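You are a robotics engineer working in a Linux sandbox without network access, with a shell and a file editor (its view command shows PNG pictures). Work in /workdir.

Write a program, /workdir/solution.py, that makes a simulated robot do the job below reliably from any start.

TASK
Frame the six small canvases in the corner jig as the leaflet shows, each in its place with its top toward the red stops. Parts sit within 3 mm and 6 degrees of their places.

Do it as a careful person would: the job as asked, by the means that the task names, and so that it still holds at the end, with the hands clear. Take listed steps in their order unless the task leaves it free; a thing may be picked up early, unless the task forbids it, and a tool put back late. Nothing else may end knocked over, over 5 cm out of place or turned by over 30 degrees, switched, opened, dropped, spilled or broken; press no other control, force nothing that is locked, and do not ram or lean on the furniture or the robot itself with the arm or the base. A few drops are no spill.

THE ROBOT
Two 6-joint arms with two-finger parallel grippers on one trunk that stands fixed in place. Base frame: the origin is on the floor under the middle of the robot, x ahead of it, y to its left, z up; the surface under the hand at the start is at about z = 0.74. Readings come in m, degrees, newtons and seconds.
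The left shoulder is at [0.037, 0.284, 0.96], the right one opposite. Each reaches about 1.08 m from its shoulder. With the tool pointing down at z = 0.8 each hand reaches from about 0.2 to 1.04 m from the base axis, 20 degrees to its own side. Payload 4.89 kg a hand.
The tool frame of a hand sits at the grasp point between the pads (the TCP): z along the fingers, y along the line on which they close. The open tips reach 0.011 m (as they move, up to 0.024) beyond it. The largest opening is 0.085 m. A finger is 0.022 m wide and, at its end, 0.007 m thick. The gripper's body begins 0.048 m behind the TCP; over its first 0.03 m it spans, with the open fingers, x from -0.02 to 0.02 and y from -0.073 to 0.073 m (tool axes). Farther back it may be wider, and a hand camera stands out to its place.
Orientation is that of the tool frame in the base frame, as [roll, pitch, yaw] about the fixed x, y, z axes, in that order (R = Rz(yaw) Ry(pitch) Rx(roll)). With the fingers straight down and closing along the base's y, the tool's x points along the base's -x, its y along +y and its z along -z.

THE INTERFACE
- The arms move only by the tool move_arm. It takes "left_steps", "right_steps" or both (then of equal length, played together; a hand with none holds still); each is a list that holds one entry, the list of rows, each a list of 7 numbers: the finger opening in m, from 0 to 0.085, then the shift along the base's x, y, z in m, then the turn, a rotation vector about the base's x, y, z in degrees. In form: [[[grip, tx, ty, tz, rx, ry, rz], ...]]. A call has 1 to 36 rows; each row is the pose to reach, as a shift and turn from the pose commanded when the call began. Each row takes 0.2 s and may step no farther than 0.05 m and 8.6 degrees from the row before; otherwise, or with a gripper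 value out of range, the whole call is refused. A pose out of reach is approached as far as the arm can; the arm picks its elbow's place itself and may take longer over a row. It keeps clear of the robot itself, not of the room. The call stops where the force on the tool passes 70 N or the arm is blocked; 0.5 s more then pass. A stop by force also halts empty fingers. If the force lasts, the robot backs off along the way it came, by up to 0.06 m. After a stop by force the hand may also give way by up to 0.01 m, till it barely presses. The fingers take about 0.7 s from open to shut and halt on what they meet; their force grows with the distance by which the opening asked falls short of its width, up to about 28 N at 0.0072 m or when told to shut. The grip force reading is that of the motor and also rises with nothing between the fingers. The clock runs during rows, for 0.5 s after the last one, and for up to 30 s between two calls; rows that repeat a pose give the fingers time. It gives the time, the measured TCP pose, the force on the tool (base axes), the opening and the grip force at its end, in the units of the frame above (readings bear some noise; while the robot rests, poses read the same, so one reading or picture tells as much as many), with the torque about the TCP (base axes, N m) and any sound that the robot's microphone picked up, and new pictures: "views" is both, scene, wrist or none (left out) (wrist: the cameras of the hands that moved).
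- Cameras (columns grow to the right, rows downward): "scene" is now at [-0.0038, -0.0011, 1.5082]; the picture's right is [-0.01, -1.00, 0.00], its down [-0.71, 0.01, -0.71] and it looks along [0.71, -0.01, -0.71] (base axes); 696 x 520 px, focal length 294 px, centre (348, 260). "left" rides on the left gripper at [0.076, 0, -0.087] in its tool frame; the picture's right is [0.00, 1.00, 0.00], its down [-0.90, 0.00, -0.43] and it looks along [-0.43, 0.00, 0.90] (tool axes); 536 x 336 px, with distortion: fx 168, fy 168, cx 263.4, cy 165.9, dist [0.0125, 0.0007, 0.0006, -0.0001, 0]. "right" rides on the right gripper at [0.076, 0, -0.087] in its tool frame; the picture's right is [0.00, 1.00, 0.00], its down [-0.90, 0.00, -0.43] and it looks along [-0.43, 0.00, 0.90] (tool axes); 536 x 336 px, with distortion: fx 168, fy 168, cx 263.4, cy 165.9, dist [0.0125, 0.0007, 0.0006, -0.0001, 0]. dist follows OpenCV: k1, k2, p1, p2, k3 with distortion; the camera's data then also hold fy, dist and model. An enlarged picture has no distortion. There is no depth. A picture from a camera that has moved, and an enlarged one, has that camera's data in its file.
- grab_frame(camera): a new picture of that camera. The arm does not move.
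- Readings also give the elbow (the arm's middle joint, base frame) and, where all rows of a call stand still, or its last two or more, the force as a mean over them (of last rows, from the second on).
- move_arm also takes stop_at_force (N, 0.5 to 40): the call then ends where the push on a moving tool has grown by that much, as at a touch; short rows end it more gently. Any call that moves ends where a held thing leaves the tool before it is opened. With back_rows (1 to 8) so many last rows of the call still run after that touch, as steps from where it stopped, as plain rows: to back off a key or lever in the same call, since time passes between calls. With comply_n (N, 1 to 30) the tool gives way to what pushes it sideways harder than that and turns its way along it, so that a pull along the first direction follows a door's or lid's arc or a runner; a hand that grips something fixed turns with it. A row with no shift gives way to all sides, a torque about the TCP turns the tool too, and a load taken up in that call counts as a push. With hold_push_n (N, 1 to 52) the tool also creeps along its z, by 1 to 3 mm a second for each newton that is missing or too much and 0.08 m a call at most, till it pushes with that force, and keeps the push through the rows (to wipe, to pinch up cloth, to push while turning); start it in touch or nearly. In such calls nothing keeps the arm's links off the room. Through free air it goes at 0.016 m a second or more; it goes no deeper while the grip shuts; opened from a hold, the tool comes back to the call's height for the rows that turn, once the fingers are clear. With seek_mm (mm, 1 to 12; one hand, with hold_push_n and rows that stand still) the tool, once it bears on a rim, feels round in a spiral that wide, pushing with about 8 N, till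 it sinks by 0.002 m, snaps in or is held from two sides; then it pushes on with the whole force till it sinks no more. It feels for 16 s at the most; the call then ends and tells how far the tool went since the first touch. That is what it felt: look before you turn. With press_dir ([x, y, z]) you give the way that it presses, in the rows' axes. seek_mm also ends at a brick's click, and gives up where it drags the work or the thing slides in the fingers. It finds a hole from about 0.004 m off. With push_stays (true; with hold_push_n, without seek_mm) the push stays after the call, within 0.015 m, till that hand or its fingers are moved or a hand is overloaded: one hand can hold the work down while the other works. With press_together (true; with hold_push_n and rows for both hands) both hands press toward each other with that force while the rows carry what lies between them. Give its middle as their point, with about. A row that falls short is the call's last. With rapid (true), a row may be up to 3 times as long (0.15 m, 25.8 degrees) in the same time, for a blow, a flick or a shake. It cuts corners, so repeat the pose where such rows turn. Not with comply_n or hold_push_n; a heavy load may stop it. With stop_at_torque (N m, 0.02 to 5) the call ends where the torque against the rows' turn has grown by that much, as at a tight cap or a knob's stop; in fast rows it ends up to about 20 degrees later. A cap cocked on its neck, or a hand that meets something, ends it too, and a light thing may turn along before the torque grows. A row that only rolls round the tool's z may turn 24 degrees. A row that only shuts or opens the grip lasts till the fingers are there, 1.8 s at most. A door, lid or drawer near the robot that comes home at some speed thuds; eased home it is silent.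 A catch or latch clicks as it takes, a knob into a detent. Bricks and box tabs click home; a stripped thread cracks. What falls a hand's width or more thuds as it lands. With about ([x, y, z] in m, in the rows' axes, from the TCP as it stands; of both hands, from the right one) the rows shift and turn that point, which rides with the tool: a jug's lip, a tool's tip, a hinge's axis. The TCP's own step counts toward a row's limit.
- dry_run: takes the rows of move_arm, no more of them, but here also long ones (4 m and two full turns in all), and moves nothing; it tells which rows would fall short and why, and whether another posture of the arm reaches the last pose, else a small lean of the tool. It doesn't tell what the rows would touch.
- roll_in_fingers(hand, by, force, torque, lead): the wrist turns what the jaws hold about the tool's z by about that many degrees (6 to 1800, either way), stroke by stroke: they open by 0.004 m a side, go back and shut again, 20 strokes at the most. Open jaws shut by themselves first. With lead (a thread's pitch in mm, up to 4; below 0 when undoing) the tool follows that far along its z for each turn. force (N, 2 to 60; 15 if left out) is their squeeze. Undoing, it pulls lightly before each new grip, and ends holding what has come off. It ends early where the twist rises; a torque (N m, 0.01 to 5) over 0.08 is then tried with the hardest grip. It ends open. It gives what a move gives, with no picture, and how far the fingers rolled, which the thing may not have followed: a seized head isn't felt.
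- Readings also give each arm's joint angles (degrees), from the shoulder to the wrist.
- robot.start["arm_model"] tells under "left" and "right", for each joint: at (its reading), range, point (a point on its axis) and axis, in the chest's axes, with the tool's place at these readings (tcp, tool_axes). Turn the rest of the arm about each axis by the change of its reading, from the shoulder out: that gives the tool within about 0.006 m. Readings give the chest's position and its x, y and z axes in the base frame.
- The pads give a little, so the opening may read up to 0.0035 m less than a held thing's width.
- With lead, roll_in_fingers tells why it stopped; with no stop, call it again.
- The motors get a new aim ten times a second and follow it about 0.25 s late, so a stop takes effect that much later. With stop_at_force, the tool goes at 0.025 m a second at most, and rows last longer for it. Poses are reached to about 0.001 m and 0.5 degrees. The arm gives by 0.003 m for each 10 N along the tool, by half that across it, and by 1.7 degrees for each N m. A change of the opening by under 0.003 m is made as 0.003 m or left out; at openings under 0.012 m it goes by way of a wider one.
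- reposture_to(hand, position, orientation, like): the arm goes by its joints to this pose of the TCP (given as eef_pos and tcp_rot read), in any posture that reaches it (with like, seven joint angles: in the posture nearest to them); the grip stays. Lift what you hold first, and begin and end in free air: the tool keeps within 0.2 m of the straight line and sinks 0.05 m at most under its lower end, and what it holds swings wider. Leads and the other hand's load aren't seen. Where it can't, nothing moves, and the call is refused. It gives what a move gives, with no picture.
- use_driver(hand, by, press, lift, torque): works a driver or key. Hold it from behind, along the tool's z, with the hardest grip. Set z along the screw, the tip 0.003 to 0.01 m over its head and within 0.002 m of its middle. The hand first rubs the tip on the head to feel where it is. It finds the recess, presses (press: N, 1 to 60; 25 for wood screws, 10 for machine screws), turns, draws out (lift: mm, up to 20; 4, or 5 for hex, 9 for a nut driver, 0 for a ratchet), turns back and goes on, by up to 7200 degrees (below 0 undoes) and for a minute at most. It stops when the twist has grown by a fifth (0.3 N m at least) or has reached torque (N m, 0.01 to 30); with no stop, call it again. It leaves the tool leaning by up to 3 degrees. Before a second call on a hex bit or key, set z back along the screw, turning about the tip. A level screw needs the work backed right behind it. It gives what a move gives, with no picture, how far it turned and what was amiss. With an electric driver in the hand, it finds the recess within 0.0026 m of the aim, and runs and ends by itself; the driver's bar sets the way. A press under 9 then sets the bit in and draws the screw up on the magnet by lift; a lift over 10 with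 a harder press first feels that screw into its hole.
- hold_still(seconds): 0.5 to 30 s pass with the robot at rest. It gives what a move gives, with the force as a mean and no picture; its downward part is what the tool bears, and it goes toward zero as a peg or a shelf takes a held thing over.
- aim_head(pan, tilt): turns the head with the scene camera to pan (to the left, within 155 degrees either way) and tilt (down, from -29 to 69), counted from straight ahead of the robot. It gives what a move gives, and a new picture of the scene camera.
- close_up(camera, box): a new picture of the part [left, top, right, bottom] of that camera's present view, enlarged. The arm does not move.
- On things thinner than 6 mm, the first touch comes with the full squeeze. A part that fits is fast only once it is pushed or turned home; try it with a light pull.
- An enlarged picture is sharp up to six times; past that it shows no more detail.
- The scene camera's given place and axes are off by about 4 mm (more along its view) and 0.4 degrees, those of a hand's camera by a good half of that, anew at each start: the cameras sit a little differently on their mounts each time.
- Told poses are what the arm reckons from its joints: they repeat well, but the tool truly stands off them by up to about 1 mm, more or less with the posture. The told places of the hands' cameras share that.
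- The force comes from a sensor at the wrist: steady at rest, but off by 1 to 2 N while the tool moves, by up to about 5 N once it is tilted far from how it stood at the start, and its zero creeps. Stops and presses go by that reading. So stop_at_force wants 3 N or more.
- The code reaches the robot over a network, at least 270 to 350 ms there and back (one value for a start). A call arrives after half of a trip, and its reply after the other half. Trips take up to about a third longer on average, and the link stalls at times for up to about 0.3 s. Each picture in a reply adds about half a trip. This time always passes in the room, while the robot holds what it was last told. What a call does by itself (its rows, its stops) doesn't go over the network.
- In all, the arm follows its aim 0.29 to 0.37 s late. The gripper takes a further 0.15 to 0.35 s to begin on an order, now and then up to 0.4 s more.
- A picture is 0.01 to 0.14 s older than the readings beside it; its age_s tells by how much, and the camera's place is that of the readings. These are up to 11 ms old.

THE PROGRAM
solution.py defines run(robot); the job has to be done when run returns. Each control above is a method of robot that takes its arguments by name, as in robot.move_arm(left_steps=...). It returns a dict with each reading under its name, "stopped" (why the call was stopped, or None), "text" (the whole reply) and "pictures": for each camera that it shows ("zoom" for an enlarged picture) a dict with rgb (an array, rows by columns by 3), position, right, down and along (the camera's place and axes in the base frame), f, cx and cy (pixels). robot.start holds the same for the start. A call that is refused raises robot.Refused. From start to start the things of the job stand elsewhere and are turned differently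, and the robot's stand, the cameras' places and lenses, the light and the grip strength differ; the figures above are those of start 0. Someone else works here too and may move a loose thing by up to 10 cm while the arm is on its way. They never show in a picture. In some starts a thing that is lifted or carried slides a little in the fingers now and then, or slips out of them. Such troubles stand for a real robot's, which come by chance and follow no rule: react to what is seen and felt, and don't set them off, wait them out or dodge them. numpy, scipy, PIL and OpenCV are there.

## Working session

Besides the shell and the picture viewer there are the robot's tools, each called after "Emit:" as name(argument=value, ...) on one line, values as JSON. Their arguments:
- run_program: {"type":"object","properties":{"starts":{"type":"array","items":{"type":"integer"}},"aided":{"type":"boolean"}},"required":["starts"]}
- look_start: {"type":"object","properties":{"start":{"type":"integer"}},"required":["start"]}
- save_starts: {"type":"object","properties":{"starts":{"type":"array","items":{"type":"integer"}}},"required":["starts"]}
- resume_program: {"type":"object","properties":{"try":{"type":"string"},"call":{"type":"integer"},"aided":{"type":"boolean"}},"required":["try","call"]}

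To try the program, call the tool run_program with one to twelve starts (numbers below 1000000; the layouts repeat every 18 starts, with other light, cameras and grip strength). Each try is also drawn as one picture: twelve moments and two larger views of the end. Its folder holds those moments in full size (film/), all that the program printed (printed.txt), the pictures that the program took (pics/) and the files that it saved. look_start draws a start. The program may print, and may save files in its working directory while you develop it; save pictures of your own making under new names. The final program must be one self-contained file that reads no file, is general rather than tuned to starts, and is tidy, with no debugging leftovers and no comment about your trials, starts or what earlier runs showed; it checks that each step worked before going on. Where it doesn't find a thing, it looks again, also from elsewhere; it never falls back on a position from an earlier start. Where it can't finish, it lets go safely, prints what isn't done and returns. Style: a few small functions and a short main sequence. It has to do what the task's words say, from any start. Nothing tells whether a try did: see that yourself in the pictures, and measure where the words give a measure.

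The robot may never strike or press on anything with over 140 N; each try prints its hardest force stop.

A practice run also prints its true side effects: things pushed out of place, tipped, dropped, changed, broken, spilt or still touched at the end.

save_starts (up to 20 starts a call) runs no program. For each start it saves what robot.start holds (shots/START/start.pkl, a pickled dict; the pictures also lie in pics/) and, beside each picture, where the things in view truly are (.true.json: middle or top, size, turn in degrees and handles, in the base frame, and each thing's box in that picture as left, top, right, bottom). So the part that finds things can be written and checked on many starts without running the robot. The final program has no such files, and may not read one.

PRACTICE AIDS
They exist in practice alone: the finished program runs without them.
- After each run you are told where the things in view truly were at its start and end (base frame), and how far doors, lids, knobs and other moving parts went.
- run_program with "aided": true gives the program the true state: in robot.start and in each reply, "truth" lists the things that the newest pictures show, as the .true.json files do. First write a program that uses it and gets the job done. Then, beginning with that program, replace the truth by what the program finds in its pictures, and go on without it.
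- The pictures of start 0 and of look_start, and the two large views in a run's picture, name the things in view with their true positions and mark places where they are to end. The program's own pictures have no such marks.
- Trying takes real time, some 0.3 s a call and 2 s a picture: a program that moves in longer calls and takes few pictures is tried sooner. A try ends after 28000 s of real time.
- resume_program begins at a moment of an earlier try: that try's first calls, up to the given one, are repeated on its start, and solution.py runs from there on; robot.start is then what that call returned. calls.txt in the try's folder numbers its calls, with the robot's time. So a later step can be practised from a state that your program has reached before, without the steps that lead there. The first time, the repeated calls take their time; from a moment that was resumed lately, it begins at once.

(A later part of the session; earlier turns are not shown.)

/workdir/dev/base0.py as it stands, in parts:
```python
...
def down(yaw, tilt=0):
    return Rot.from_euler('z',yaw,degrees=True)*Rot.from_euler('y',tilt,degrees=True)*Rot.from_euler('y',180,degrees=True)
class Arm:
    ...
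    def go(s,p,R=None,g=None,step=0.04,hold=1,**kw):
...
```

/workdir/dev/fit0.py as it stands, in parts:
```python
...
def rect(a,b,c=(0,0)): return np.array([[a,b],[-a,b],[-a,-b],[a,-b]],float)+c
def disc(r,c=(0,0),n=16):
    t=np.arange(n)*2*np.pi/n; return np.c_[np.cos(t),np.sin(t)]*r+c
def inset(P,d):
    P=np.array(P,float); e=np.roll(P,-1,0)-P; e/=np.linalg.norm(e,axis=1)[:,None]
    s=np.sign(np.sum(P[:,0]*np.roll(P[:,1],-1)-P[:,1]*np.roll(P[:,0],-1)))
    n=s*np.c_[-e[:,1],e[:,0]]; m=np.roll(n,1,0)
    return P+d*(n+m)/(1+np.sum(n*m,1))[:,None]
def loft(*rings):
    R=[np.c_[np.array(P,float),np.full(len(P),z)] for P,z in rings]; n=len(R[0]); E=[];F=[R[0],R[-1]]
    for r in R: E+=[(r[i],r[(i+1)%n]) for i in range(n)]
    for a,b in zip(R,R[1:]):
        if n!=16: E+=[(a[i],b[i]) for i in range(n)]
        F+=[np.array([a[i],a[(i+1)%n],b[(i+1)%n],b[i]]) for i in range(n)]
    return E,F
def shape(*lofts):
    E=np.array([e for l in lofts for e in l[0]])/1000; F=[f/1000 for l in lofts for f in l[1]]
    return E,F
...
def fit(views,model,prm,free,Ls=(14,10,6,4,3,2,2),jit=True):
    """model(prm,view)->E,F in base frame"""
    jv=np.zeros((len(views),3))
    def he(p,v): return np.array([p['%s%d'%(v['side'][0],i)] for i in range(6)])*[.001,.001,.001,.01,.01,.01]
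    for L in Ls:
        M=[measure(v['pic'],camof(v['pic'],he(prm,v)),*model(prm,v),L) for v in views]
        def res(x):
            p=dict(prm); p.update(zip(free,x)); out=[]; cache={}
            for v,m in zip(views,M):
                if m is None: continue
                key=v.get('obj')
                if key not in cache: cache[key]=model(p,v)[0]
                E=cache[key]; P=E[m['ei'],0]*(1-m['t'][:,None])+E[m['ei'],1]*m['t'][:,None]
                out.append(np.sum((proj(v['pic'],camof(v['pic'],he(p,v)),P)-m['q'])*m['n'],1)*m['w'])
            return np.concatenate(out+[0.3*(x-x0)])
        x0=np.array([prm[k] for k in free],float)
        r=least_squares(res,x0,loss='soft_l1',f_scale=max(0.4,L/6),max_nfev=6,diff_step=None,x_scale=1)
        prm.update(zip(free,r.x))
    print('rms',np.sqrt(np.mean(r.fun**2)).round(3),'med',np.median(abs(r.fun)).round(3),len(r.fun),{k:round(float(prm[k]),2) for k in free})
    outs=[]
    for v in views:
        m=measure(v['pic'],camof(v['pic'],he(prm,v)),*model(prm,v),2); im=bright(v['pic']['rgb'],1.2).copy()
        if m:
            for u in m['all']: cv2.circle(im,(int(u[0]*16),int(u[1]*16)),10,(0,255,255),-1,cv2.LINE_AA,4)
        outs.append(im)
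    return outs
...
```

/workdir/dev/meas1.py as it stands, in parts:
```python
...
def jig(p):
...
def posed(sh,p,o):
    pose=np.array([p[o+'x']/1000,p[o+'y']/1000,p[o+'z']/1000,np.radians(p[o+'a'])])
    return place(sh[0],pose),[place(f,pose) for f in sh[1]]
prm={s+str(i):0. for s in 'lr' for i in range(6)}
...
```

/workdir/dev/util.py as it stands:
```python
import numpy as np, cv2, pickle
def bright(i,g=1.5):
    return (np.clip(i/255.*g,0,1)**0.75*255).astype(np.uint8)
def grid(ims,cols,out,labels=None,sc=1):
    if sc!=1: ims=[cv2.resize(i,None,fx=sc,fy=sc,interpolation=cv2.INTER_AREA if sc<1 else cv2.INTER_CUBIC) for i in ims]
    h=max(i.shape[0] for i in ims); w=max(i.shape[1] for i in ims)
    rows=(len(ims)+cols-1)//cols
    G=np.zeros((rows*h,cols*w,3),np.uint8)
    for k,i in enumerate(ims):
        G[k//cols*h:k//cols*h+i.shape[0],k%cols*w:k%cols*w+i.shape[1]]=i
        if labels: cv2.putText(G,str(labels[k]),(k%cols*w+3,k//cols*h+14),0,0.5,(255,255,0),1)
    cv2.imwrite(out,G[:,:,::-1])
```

View /workdir/dev/g.png

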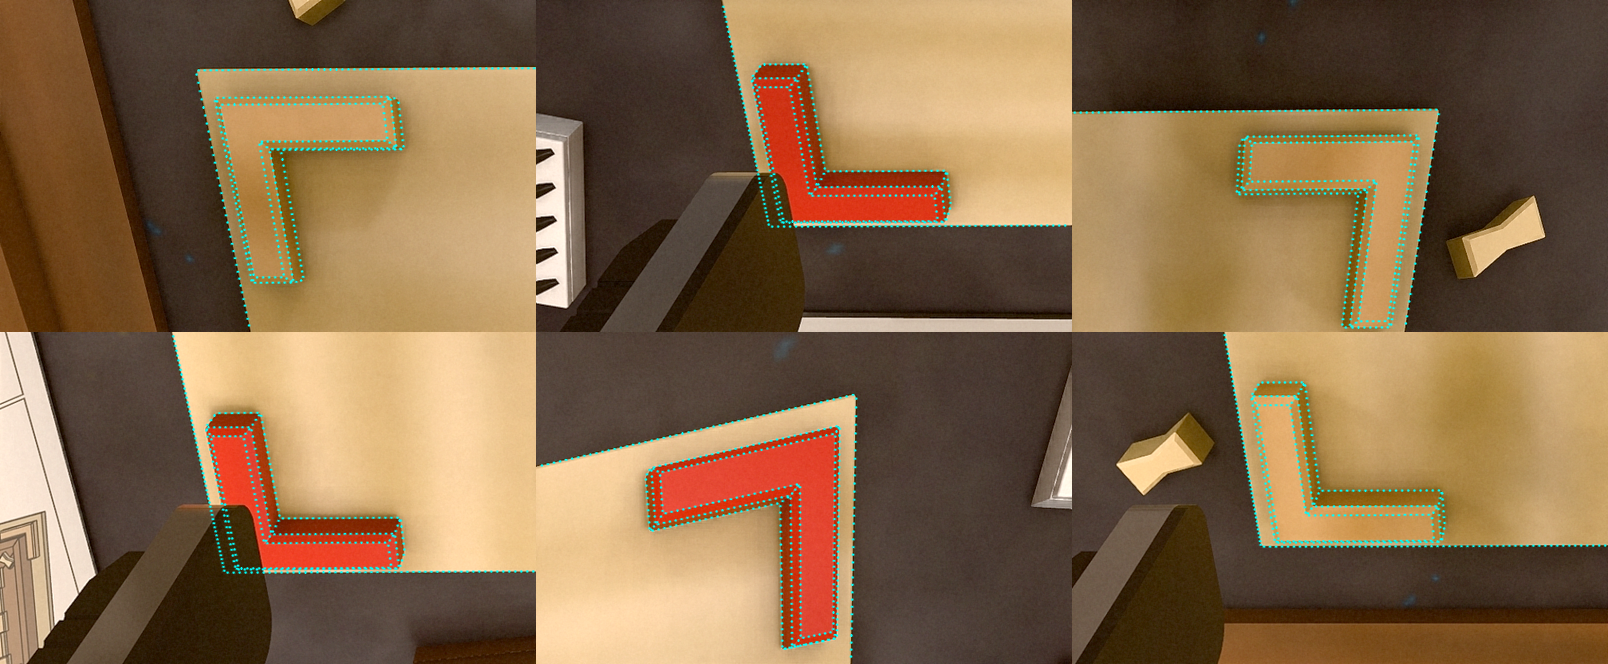

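```bash
cd /workdir/dev; python3 - <<'EOF'
import re
s=open('fit0.py').read()
s=s.replace("return np.concatenate(out+[0.3*(x-x0)])","return np.concatenate(out+[0.3*(x-x0),np.array([p[k]*(10 if int(k[1])>2 else 1.5) for k in free if k[0] in 'lr' and k[1].isdigit()])])")
s=s.replace("loss='soft_l1',f_scale=max(0.4,L/6)","loss='soft_l1',f_scale=max(0.6,L/5)")
s+='''
import json
def load(path,side,**kw):
    p=json.load(open(path+'.json')); p['rgb']=cv2.imread(path+'.png')[:,:,::-1].copy(); return dict(pic=p,side=side,**kw)
'''
open('fit0.py','w').write(s)
EOF
cat > meas2.py <<'EOF'
from meas1 import *
P4='../runs/004_start0/pics/'
V=[dict(d,obj='J') for d in D if d['tag'].startswith('jig')]+[load(P4+'%03d_zoom'%k,'right',obj='J') for k in (3,6,7,8,9,10)]
def bar(p,h,pegs):
    W=p['W']; c=np.array([h-p['nc'],-p['nc']]); m=np.array([-1,-1])/2**.5; n=np.array([-1,1])/2**.5*-1
    n=np.array([-1,1])/2**.5
    end=np.array([[h,0],c-m*p['nw'],c-m*p['nW']+n*p['nd'],c+m*p['nW']+n*p['nd'],c+m*p['nw'],[h-W,-W]])
    P=np.vstack([end,end[::-1]*[-1,1]])+[0,22]; rw=p['rw']
    Rm=np.array([[h,0],[h-rw,-rw],[rw-h,-rw],[-h,0]])+[0,22]
    L=[loft((P,0),(P,p['ft'])),loft((Rm,p['ft']),(Rm,p['bh']))]
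    if pegs:
        for s in (1,-1):
            c=(s*p['gx'],22-p['gy']); L.append(loft((disc(p['gr'],c),p['ft']),(disc(p['gr'],c),p['gh']-p['gc']),(disc(p['gt'],c),p['gh'])))
    return shape(*L)
def key(p):
    a,b,w=p['ka'],p['kb'],p['kw']; P=np.array([[a,b],[0,w],[-a,b],[-a,-b],[0,-w],[a,-b]])
    return shape(loft((P,p['kl']),(P,p['kh']-p['kv']),(inset(P,p['kc']),p['kh'])))
def bat(p):
    L=[loft((rect(p['ta'],p['tb']),0),(rect(p['ta'],p['tb']),p['th']))]
    for s in (-1,0,1):
        P=rect(p['da'],p['db'],(s*p['dp'],0)); L.append(loft((P,p['th']),(P,p['dh']-p['dv']),(inset(P,p['dc']),p['dh'])))
    for s in (-1,1):
        L.append(loft((disc(p['hr'],(s*p['hx'],0)),p['th']),(disc(p['hr'],(s*p['hx'],0)),p['th']+.001)))
    return shape(*L)
prm.update(Jz=746,Jx=766.6,Jy=-104.7,Ja=0.3,pt=6)
prm.update(W=44,nc=26,nw=4.3,nW=7.3,nd=12.3,rw=10,ft=8,bh=24,hl=116,hs=100,gx=42,gy=25,gr=2.5,gt=1.6,gh=18,gc=3)
prm.update(ka=12,kb=7,kw=4,kl=0,kh=15,kv=1,kc=1,ta=103,tb=12,th=8,da=14.5,db=24.5,dp=66,dh=16,dv=1.5,dc=1.5,hr=3.3,hx=91)
prm.update(Kx=615,Ky=-209,Kz=740,Ka=29,Lx=689,Ly=-301,Lz=740,La=180,Sx=681,Sy=-373,Sz=740,Sa=-4,Bx=696,By=382,Bz=740,Ba=143)
def m(p,v):
    o=v['obj']
    return posed({'J':lambda:jig(p),'K':lambda:key(p),'L':lambda:bar(p,p['hl'],0),'S':lambda:bar(p,p['hs'],1),'B':lambda:bat(p)}[o](),p,o)
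HE=['r%d'%i for i in range(6)]; PO=lambda o:[o+c for c in 'xyza']
JP=['pa','pb','ia','ib','sw','sl','sh','cv','ch','la','lb','lx']
if __name__=='__main__':
    fit(V,m,prm,PO('J')+HE,Ls=(12,8,5))
    o=fit(V,m,prm,PO('J')+HE+JP,Ls=(6,4,3,2,2))
    pickle.dump(prm,open('prm.pkl','wb'))
    VK=[dict(d,obj='K') for d in D if d['tag']=='key']
    VL=[dict(d,obj='L') for d in D if d['tag']=='bar']
    VS=[dict(d,obj='S') for d in D if d['tag']=='sbar']
    VB=[dict(d,obj='B') for d in D if d['tag'][:3]=='bat']
    o=fit(VK,m,prm,['Kx','Ky','Ka'],Ls=(20,12,6))[:1]
    o+=fit(VL,m,prm,['Lx','Ly','La'],Ls=(12,6))[1:3]
    o+=fit(VS,m,prm,['Sx','Sy','Sa'],Ls=(12,6))[1:2]
    o+=fit(VB,m,prm,['Bx','By','Ba']+['l%d'%i for i in range(6)],Ls=(16,12,6))[:2]
    pickle.dump(prm,open('prm.pkl','wb'))
    grid(o,3,'g.png')
EOF
time python3 meas2.py
```

```text
rms 1.893 med 1.067 10646 {'Jx': 766.5, 'Jy': -104.71, 'Jz': 744.97, 'Ja': 0.15, 'r0': 1.78, 'r1': 0.31, 'r2': 0.16, 'r3': 0.45, 'r4': -0.35, 'r5': 0.12}
rms 0.707 med 0.312 10338 {'Jx': 766.28, 'Jy': -104.82, 'Jz': 770.73, 'Ja': 0.04, 'r0': 2.34, 'r1': 9.22, 'r2': -20.82, 'r3': 0.16, 'r4': -0.5, 'r5': 0.35, 'pa': 123.78, 'pb': 139.7, 'ia': 101.54, 'ib': 117.52, 'sw': 13.99, 'sl': 40.02, 'sh': 12.06, 'cv': 3.39, 'ch': 1.5, 'la': 5.62, 'lb': 30.11, 'lx': 115.21}
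rms 2.313 med 1.368 316 {'Kx': 615.36, 'Ky': -209.3, 'Ka': 29.67}
rms 1.637 med 0.895 937 {'Lx': 688.7, 'Ly': -301.23, 'La': 179.86}
rms 1.567 med 0.782 1208 {'Sx': 681.23, 'Sy': -372.43, 'Sa': -3.94}
rms 1.179 med 0.486 3210 {'Bx': 695.16, 'By': 382.55, 'Ba': 143.12, 'l0': -1.69, 'l1': 1.52, 'l2': 3.95, 'l3': 0.31, 'l4': -0.43, 'l5': 0.1}
real	0m11.691s
user	0m15.886s
sys	0m0.502s
```

View /workdir/dev/g.png

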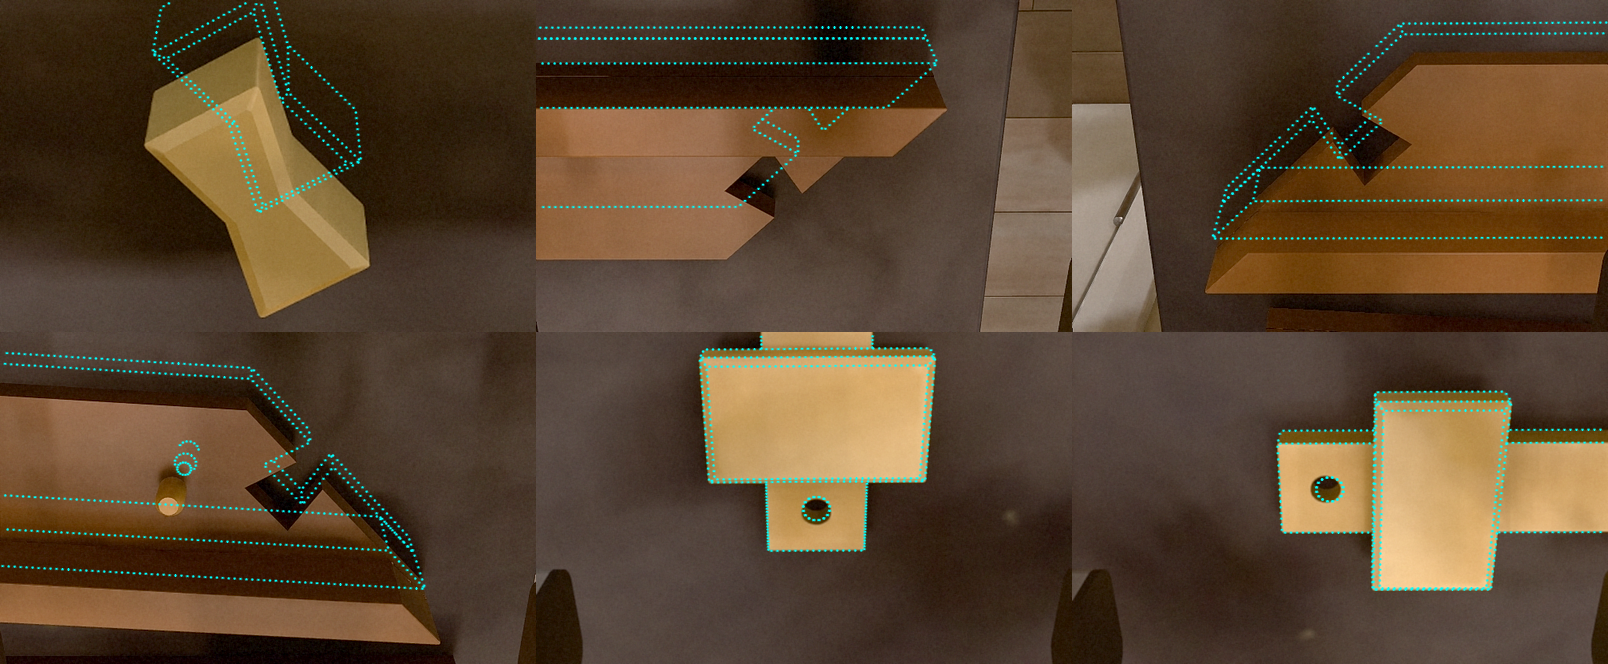

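```bash
cd /workdir/dev; python3 - <<'EOF'
s=open('fit0.py').read()
s=s.replace("np.array([p[k]*(10 if int(k[1])>2 else 1.5) for k in free if k[0] in 'lr' and k[1].isdigit()])","np.repeat(np.array([p[k]*(1 if int(k[1])>2 else .2) for k in free if k[0] in 'lr' and k[1].isdigit()]),100)")
open('fit0.py','w').write(s)
EOF
cat > meas3.py <<'EOF'
from meas2 import *
prm.update(pa=124,pb=140,ia=101.6,ib=117.6,sw=14,sl=40,sh=12,cv=3,ch=1.5,Jz=748,r0=2,r3=.2,r4=-.4,r5=.3)
VK=[dict(d,obj='K') for d in D if d['tag']=='key']+[load(P4+'031_zoom','right',obj='K')]
VL=[dict(d,obj='L') for d in D if d['tag']=='bar']
VS=[dict(d,obj='S') for d in D if d['tag']=='sbar']
VB=[dict(d,obj='B') for d in D if d['tag'][:3]=='bat']
fit(V,m,prm,PO('J')+HE,Ls=(8,5,3))
fit(VK,m,prm,PO('K'),Ls=(20,12,6))
fit(VL,m,prm,PO('L'),Ls=(12,6))
fit(VS,m,prm,PO('S'),Ls=(12,6))
BP=['W','nc','nw','nW','nd','rw','ft','gx','gy','gr','gt','gh','gc','hl','hs','bh']
fit(VL+VS,m,prm,PO('L')+PO('S')+BP,Ls=(16,12,8,6,4))
KP=['ka','kb','kw','kl','kv','kc']
fit(VK,m,prm,PO('K')+KP,Ls=(8,6,4))
o=fit(VK+VL+VS+V,m,prm,[a+b for a in 'KLS' for b in 'xya']+PO('J')+HE+JP+BP+KP+['Kz','Lz','Sz'],Ls=(4,3,2,2))
o2=fit(VB,m,prm,['Bx','By','Ba']+['l%d'%i for i in range(6)]+['tb','th','da','db','dp','dv','dc','hr','hx','ta'],Ls=(10,6,4,3,2))
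pickle.dump(prm,open('prm.pkl','wb'))
grid([o[0],o[1],o[5],o[6],o[11],o2[1]],3,'g.png')
EOF
time python3 meas3.py
```

```text
rms 0.748 med 0.378 11597 {'Jx': 766.29, 'Jy': -104.76, 'Jz': 748.17, 'Ja': 0.04, 'r0': 2.23, 'r1': -0.5, 'r2': -0.89, 'r3': 0.13, 'r4': -0.47, 'r5': 0.35}
rms 2.557 med 1.849 1159 {'Kx': 616.32, 'Ky': -209.15, 'Kz': 739.35, 'Ka': 29.15}
rms 1.321 med 0.56 2135 {'Lx': 690.39, 'Ly': -300.5, 'Lz': 739.26, 'La': 179.81}
rms 1.648 med 0.837 2497 {'Sx': 682.12, 'Sy': -373.15, 'Sz': 739.11, 'Sa': -3.93}
rms 0.873 med 0.481 4822 {'Lx': 690.77, 'Ly': -300.5, 'Lz': 739.61, 'La': 179.8, 'Sx': 682.8, 'Sy': -373.2, 'Sz': 739.46, 'Sa': -3.92, 'W': 44.01, 'nc': 27.42, 'nw': 0.42, 'nW': 6.14, 'nd': 12.15, 'rw': 9.82, 'ft': 7.69, 'gx': 41.99, 'gy': 24.99, 'gr': 2.73, 'gt': 2.06, 'gh': 15.42, 'gc': 1.18, 'hl': 116.72, 'hs': 100.85, 'bh': 23.62}
rms 1.473 med 0.889 1140 {'Kx': 616.48, 'Ky': -209.09, 'Kz': 739.61, 'Ka': 29.27, 'ka': 12.1, 'kb': 6.76, 'kw': 4.06, 'kl': 0.83, 'kv': 1.7, 'kc': 1.25}
rms 0.61 med 0.352 16814 {'Kx': 616.44, 'Ky': -209.27, 'Ka': 29.38, 'Lx': 690.72, 'Ly': -300.58, 'La': 179.79, 'Sx': 682.8, 'Sy': -373.23, 'Sa': -3.94, 'Jx': 766.29, 'Jy': -104.79, 'Jz': 750.08, 'Ja': 0.05, 'r0': 1.88, 'r1': 0.08, 'r2': -2.28, 'r3': 0.09, 'r4': -0.37, 'r5': 0.39, 'pa': 123.81, 'pb': 139.71, 'ia': 101.55, 'ib': 117.53, 'sw': 14.03, 'sl': 40.01, 'sh': 11.96, 'cv': 3.3, 'ch': 1.53, 'la': 5.61, 'lb': 30.12, 'lx': 115.27, 'W': 44.04, 'nc': 27.21, 'nw': 0.03, 'nW': 5.98, 'nd': 12.17, 'rw': 9.84, 'ft': 7.7, 'gx': 41.97, 'gy': 25.05, 'gr': 2.96, 'gt': 2.04, 'gh': 15.36, 'gc': 1.71, 'hl': 116.73, 'hs': 100.91, 'bh': 23.58, 'ka': 12.06, 'kb': 6.79, 'kw': 4.07, 'kl': 1.22, 'kv': 1.3, 'kc': 1.33, 'Kz': 740.67, 'Lz': 741.16, 'Sz': 740.96}
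rms 0.681 med 0.3 3183 {'Bx': 695.82, 'By': 382.63, 'Ba': 143.14, 'l0': -1.49, 'l1': 0.92, 'l2': 1.95, 'l3': -0.15, 'l4': -0.27, 'l5': 0.07, 'tb': 12.27, 'th': 7.37, 'da': 13.66, 'db': 23.52, 'dp': 66.11, 'dv': -0.09, 'dc': -0.03, 'hr': 3.55, 'hx': 92.08, 'ta': 103.36}
real	0m28.238s
user	0m36.598s
sys	0m0.824s
```

View /workdir/dev/g.png

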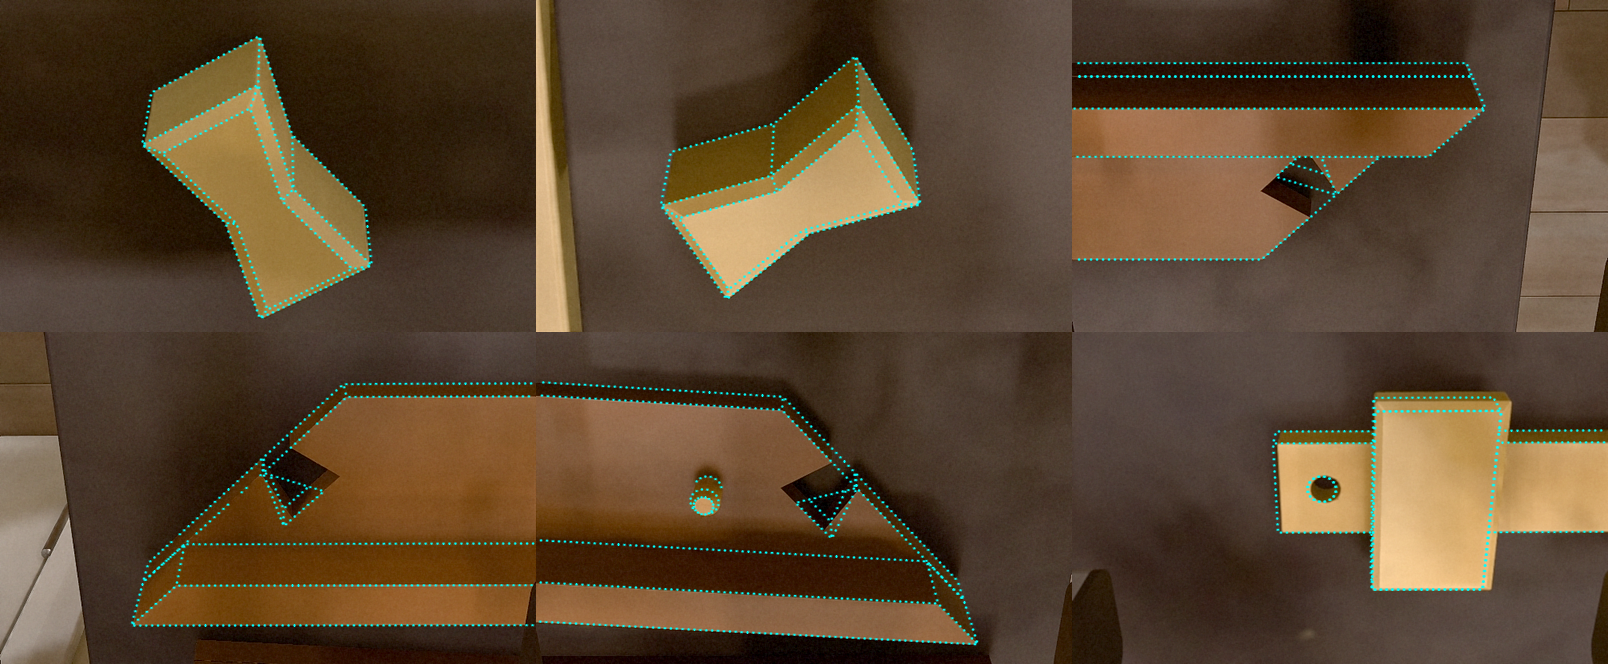

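```bash
cd /workdir/dev; cat > meas4.py <<'EOF'
from meas2 import *
import meas2
prm.update(pickle.load(open('prm.pkl','rb')))
prm.update(nc=30,nw=4.5,nW=7.3,nd=12.3,ft=8,bh=24,rw=10,gr=3,gh=16,gc=2.5,gt=2,Lz=740.7,Sz=740.7,tb=12,th=8,da=14.5,db=24.5,dp=66,dv=2.5,dc=1.5,hr=3.5,hx=92,ta=103)
VK=[dict(d,obj='K') for d in D if d['tag']=='key']+[load(P4+'031_zoom','right',obj='K')]
VL=[dict(d,obj='L') for d in D if d['tag']=='bar']
VS=[dict(d,obj='S') for d in D if d['tag']=='sbar']
VB=[dict(d,obj='B') for d in D if d['tag'][:3]=='bat']
def own(Vs):
    fr=[]
    for i,v in enumerate(Vs):
        o=v['obj']; v['kind']=o; v['obj']=o+'_%d'%i
        for c in 'xyza': prm[v['obj']+c]=prm[o+c]; fr.append(v['obj']+c)
    return fr
import functools
def m2(p,v):
    o=v['kind']
    return posed({'J':lambda:jig(p),'K':lambda:key(p),'L':lambda:bar(p,p['hl'],0),'S':lambda:bar(p,p['hs'],1),'B':lambda:bat(p)}[o](),p,v['obj'])
BP=['nc','nw','nW','nd','rw','ft','gx','gy','gr','gt','gh','gc','bh']
prm.update(W=44,hl=116,hs=100)
fr=own(VL+VS)
fit(VL+VS,m2,prm,fr,Ls=(8,5))
o=fit(VL+VS,m2,prm,BP+fr,Ls=(5,4,3,2))
fr=own(VB)
fit(VB,m2,prm,fr,Ls=(6,4))
o2=fit(VB,m2,prm,['tb','th','da','db','dv','dc','hr','hx','dh','dp']+fr,Ls=(4,3,2))
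fr=own(VK)
fit(VK,m2,prm,['kb','kw','kl','kv','kc','kh']+fr,Ls=(4,3,2))
pickle.dump(prm,open('prm2.pkl','wb'))
grid([cv2.resize(i[60:270,100:440],None,fx=1.55,fy=1.55,interpolation=cv2.INTER_CUBIC) for i in [o[2],o[6],o[7],o2[0],o2[1],o2[3]]],3,'g.png')
EOF
time python3 meas4.py | cut -c1-900
```

```text
rms 0.76 med 0.436 5010 {'L_0x': 690.01, 'L_0y': -300.71, 'L_0z': 740.81, 'L_0a': 179.82, 'L_1x': 689.93, 'L_1y': -300.09, 'L_1z': 740.14, 'L_1a': 179.93, 'L_2x': 689.86, 'L_2y': -300.77, 'L_2z': 740.3, 'L_2a': 179.86, 'L_3x': 691.53, 'L_3y': -300.67, 'L_3z': 740.91, 'L_3a': 179.83, 'L_4x': 691.37, 'L_4y': -300.47, 'L_4z': 740.59, 'L_4a': 179.77, 'L_5x': 691.46, 'L_5y': -300.83, 'L_5z': 740.49, 'L_5a': 179.78, 'S_6x': 681.95, 'S_6y': -373.26, 'S_6z': 741.04, 'S_6a': -3.88, 'S_7x': 681.93, 'S_7y': -373.16, 'S_7z': 740.88, 'S_7a': -3.9, 'S_8x': 682.1, 'S_8y': -373.25, 'S_8z': 740.58, 'S_8a': -3.95, 'S_9x': 683.32, 'S_9y': -373.11, 'S_9z': 741.29, 'S_9a': -3.99, 'S_10x': 683.39, 'S_10y': -373.6, 'S_10z': 740.67, 'S_10a': -3.92, 'S_11x': 683.34, 'S_11y': -373.21, 'S_11z': 740.6, 'S_11a': -3.99}
rms 0.402 med 0.241 4928 {'nc': 29.95, 'nw': 4.3, 'nW': 7.03, 'nd': 12.17, 'rw': 9.83, 'ft': 7.61, 'gx': 41.2, 'gy': 24.98, 'gr': 3.11, 'gt': 2.04, 'gh': 15.21, 'gc': 2.51, 'bh': 23.58, 'L_0x': 689.86, 'L_0y': -300.62, 'L_0z': 741.5, 'L_0a': 179.82, 'L_1x': 689.98, 'L_1y': -300.45, 'L_1z': 741.31, 'L_1a': 179.92, 'L_2x': 689.85, 'L_2y': -300.65, 'L_2z': 740.82, 'L_2a': 179.85, 'L_3x': 691.35, 'L_3y': -300.58, 'L_3z': 741.48, 'L_3a': 179.83, 'L_4x': 691.3, 'L_4y': -300.84, 'L_4z': 741.73, 'L_4a': 179.81, 'L_5x': 691.44, 'L_5y': -300.69, 'L_5z': 741.05, 'L_5a': 179.79, 'S_6x': 681.98, 'S_6y': -373.33, 'S_6z': 741.3, 'S_6a': -3.89, 'S_7x': 681.82, 'S_7y': -373.15, 'S_7z': 741.15, 'S_7a':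 -3.95, 'S_8x': 682.0, 'S_8y': -373.02, 'S_8z': 741.47, 'S_8a': -3.95, 'S_9x': 683.66, 'S_9y': -373.2, 'S_9z': 741.36, 'S_9a': -3.95, 'S_10x': 683.49, 'S_10y': -373.61, 'S_10z': 740.95, 'S_10a': -3.88, 'S_11
rms 0.987 med 0.499 3004 {'B_0x': 694.74, 'B_0y': 383.3, 'B_0z': 742.04, 'B_0a': 143.18, 'B_1x': 694.39, 'B_1y': 382.13, 'B_1z': 741.95, 'B_1a': 143.16, 'B_2x': 694.7, 'B_2y': 383.31, 'B_2z': 742.36, 'B_2a': 143.19, 'B_3x': 695.73, 'B_3y': 382.73, 'B_3z': 738.96, 'B_3a': 143.12, 'B_4x': 694.7, 'B_4y': 383.8, 'B_4z': 742.84, 'B_4a': 143.18, 'B_5x': 694.09, 'B_5y': 382.11, 'B_5z': 742.4, 'B_5a': 143.17, 'B_6x': 694.8, 'B_6y': 383.49, 'B_6z': 742.84, 'B_6a': 143.13, 'B_7x': 694.47, 'B_7y': 382.55, 'B_7z': 742.64, 'B_7a': 143.24}
rms 0.632 med 0.262 3046 {'tb': 12.15, 'th': 7.75, 'da': 14.76, 'db': 24.89, 'dv': 1.92, 'dc': 1.59, 'hr': 3.61, 'hx': 91.9, 'dh': 16.07, 'dp': 65.68, 'B_0x': 695.6, 'B_0y': 382.73, 'B_0z': 740.48, 'B_0a': 143.17, 'B_1x': 694.81, 'B_1y': 382.58, 'B_1z': 740.96, 'B_1a': 143.18, 'B_2x': 695.22, 'B_2y': 382.95, 'B_2z': 741.33, 'B_2a': 143.18, 'B_3x': 695.81, 'B_3y': 382.41, 'B_3z': 740.05, 'B_3a': 143.16, 'B_4x': 695.4, 'B_4y': 383.32, 'B_4z': 740.92, 'B_4a': 143.18, 'B_5x': 694.47, 'B_5y': 382.87, 'B_5z': 740.91, 'B_5a': 143.16, 'B_6x': 694.68, 'B_6y': 383.59, 'B_6z': 743.06, 'B_6a': 143.14, 'B_7x': 694.37, 'B_7y': 382.39, 'B_7z': 742.96, 'B_7a': 143.19}
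rms 0.486 med 0.115 1106 {'kb': 6.78, 'kw': 4.06, 'kl': 1.26, 'kv': 1.31, 'kc': 1.33, 'kh': 15.08, 'K_0x': 616.41, 'K_0y': -209.26, 'K_0z': 740.72, 'K_0a': 29.32, 'K_1x': 616.38, 'K_1y': -209.27, 'K_1z': 740.54, 'K_1a': 29.43, 'K_2x': 616.42, 'K_2y': -209.35, 'K_2z': 740.43, 'K_2a': 29.41, 'K_3x': 616.49, 'K_3y': -209.22, 'K_3z': 741.11, 'K_3a': 29.43}
real	0m50.629s
user	0m57.149s
sys	0m0.361s
```

View /workdir/dev/g.png

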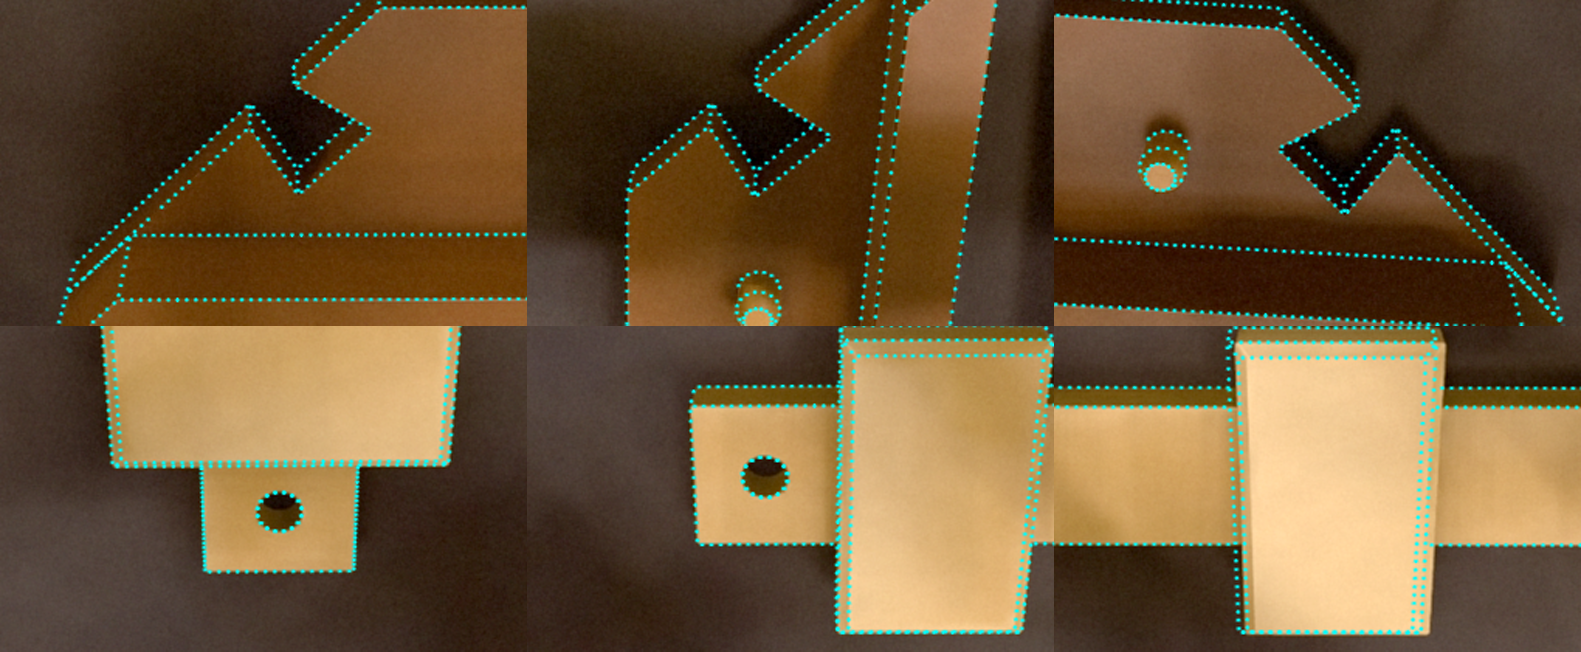

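```bash
cd /workdir
cat dev/base0.py > solution.py; cat >> solution.py <<'EOF'
def run(robot):
    import io, contextlib
    D=dict(truth=robot.start.get('truth'),model=robot.start['arm_model'],chest=robot.start['chest position'])
    with contextlib.redirect_stdout(io.StringIO()):
        L=Arm(robot,'left'); R=Arm(robot,'right')
        L.go([0.45,0.40,1.27],down(0)); R.go([0.5,-0.28,1.27],down(0))
    r=robot.aim_head(pan=-4,tilt=46); pic=r['pictures']['scene']; D['full']=pic; D['truth']=D['truth']+r['truth']
    k=pic['f']/294; w,h=174*k,130*k; D['tiles']=[]
    for j in (-1,0):
        for i in (-1.5,-.5,.5):
            b=[348+i*w,255+j*h*.8-h*.1,348+(i+1)*w,255+j*h*.8+h*.9]
            D['tiles'].append(robot.close_up(camera='scene',box=[int(v) for v in b])['pictures']['zoom'])
    pickle.dump(D,open('survey.pkl','wb'))
EOF
```

```text
(no output)
```

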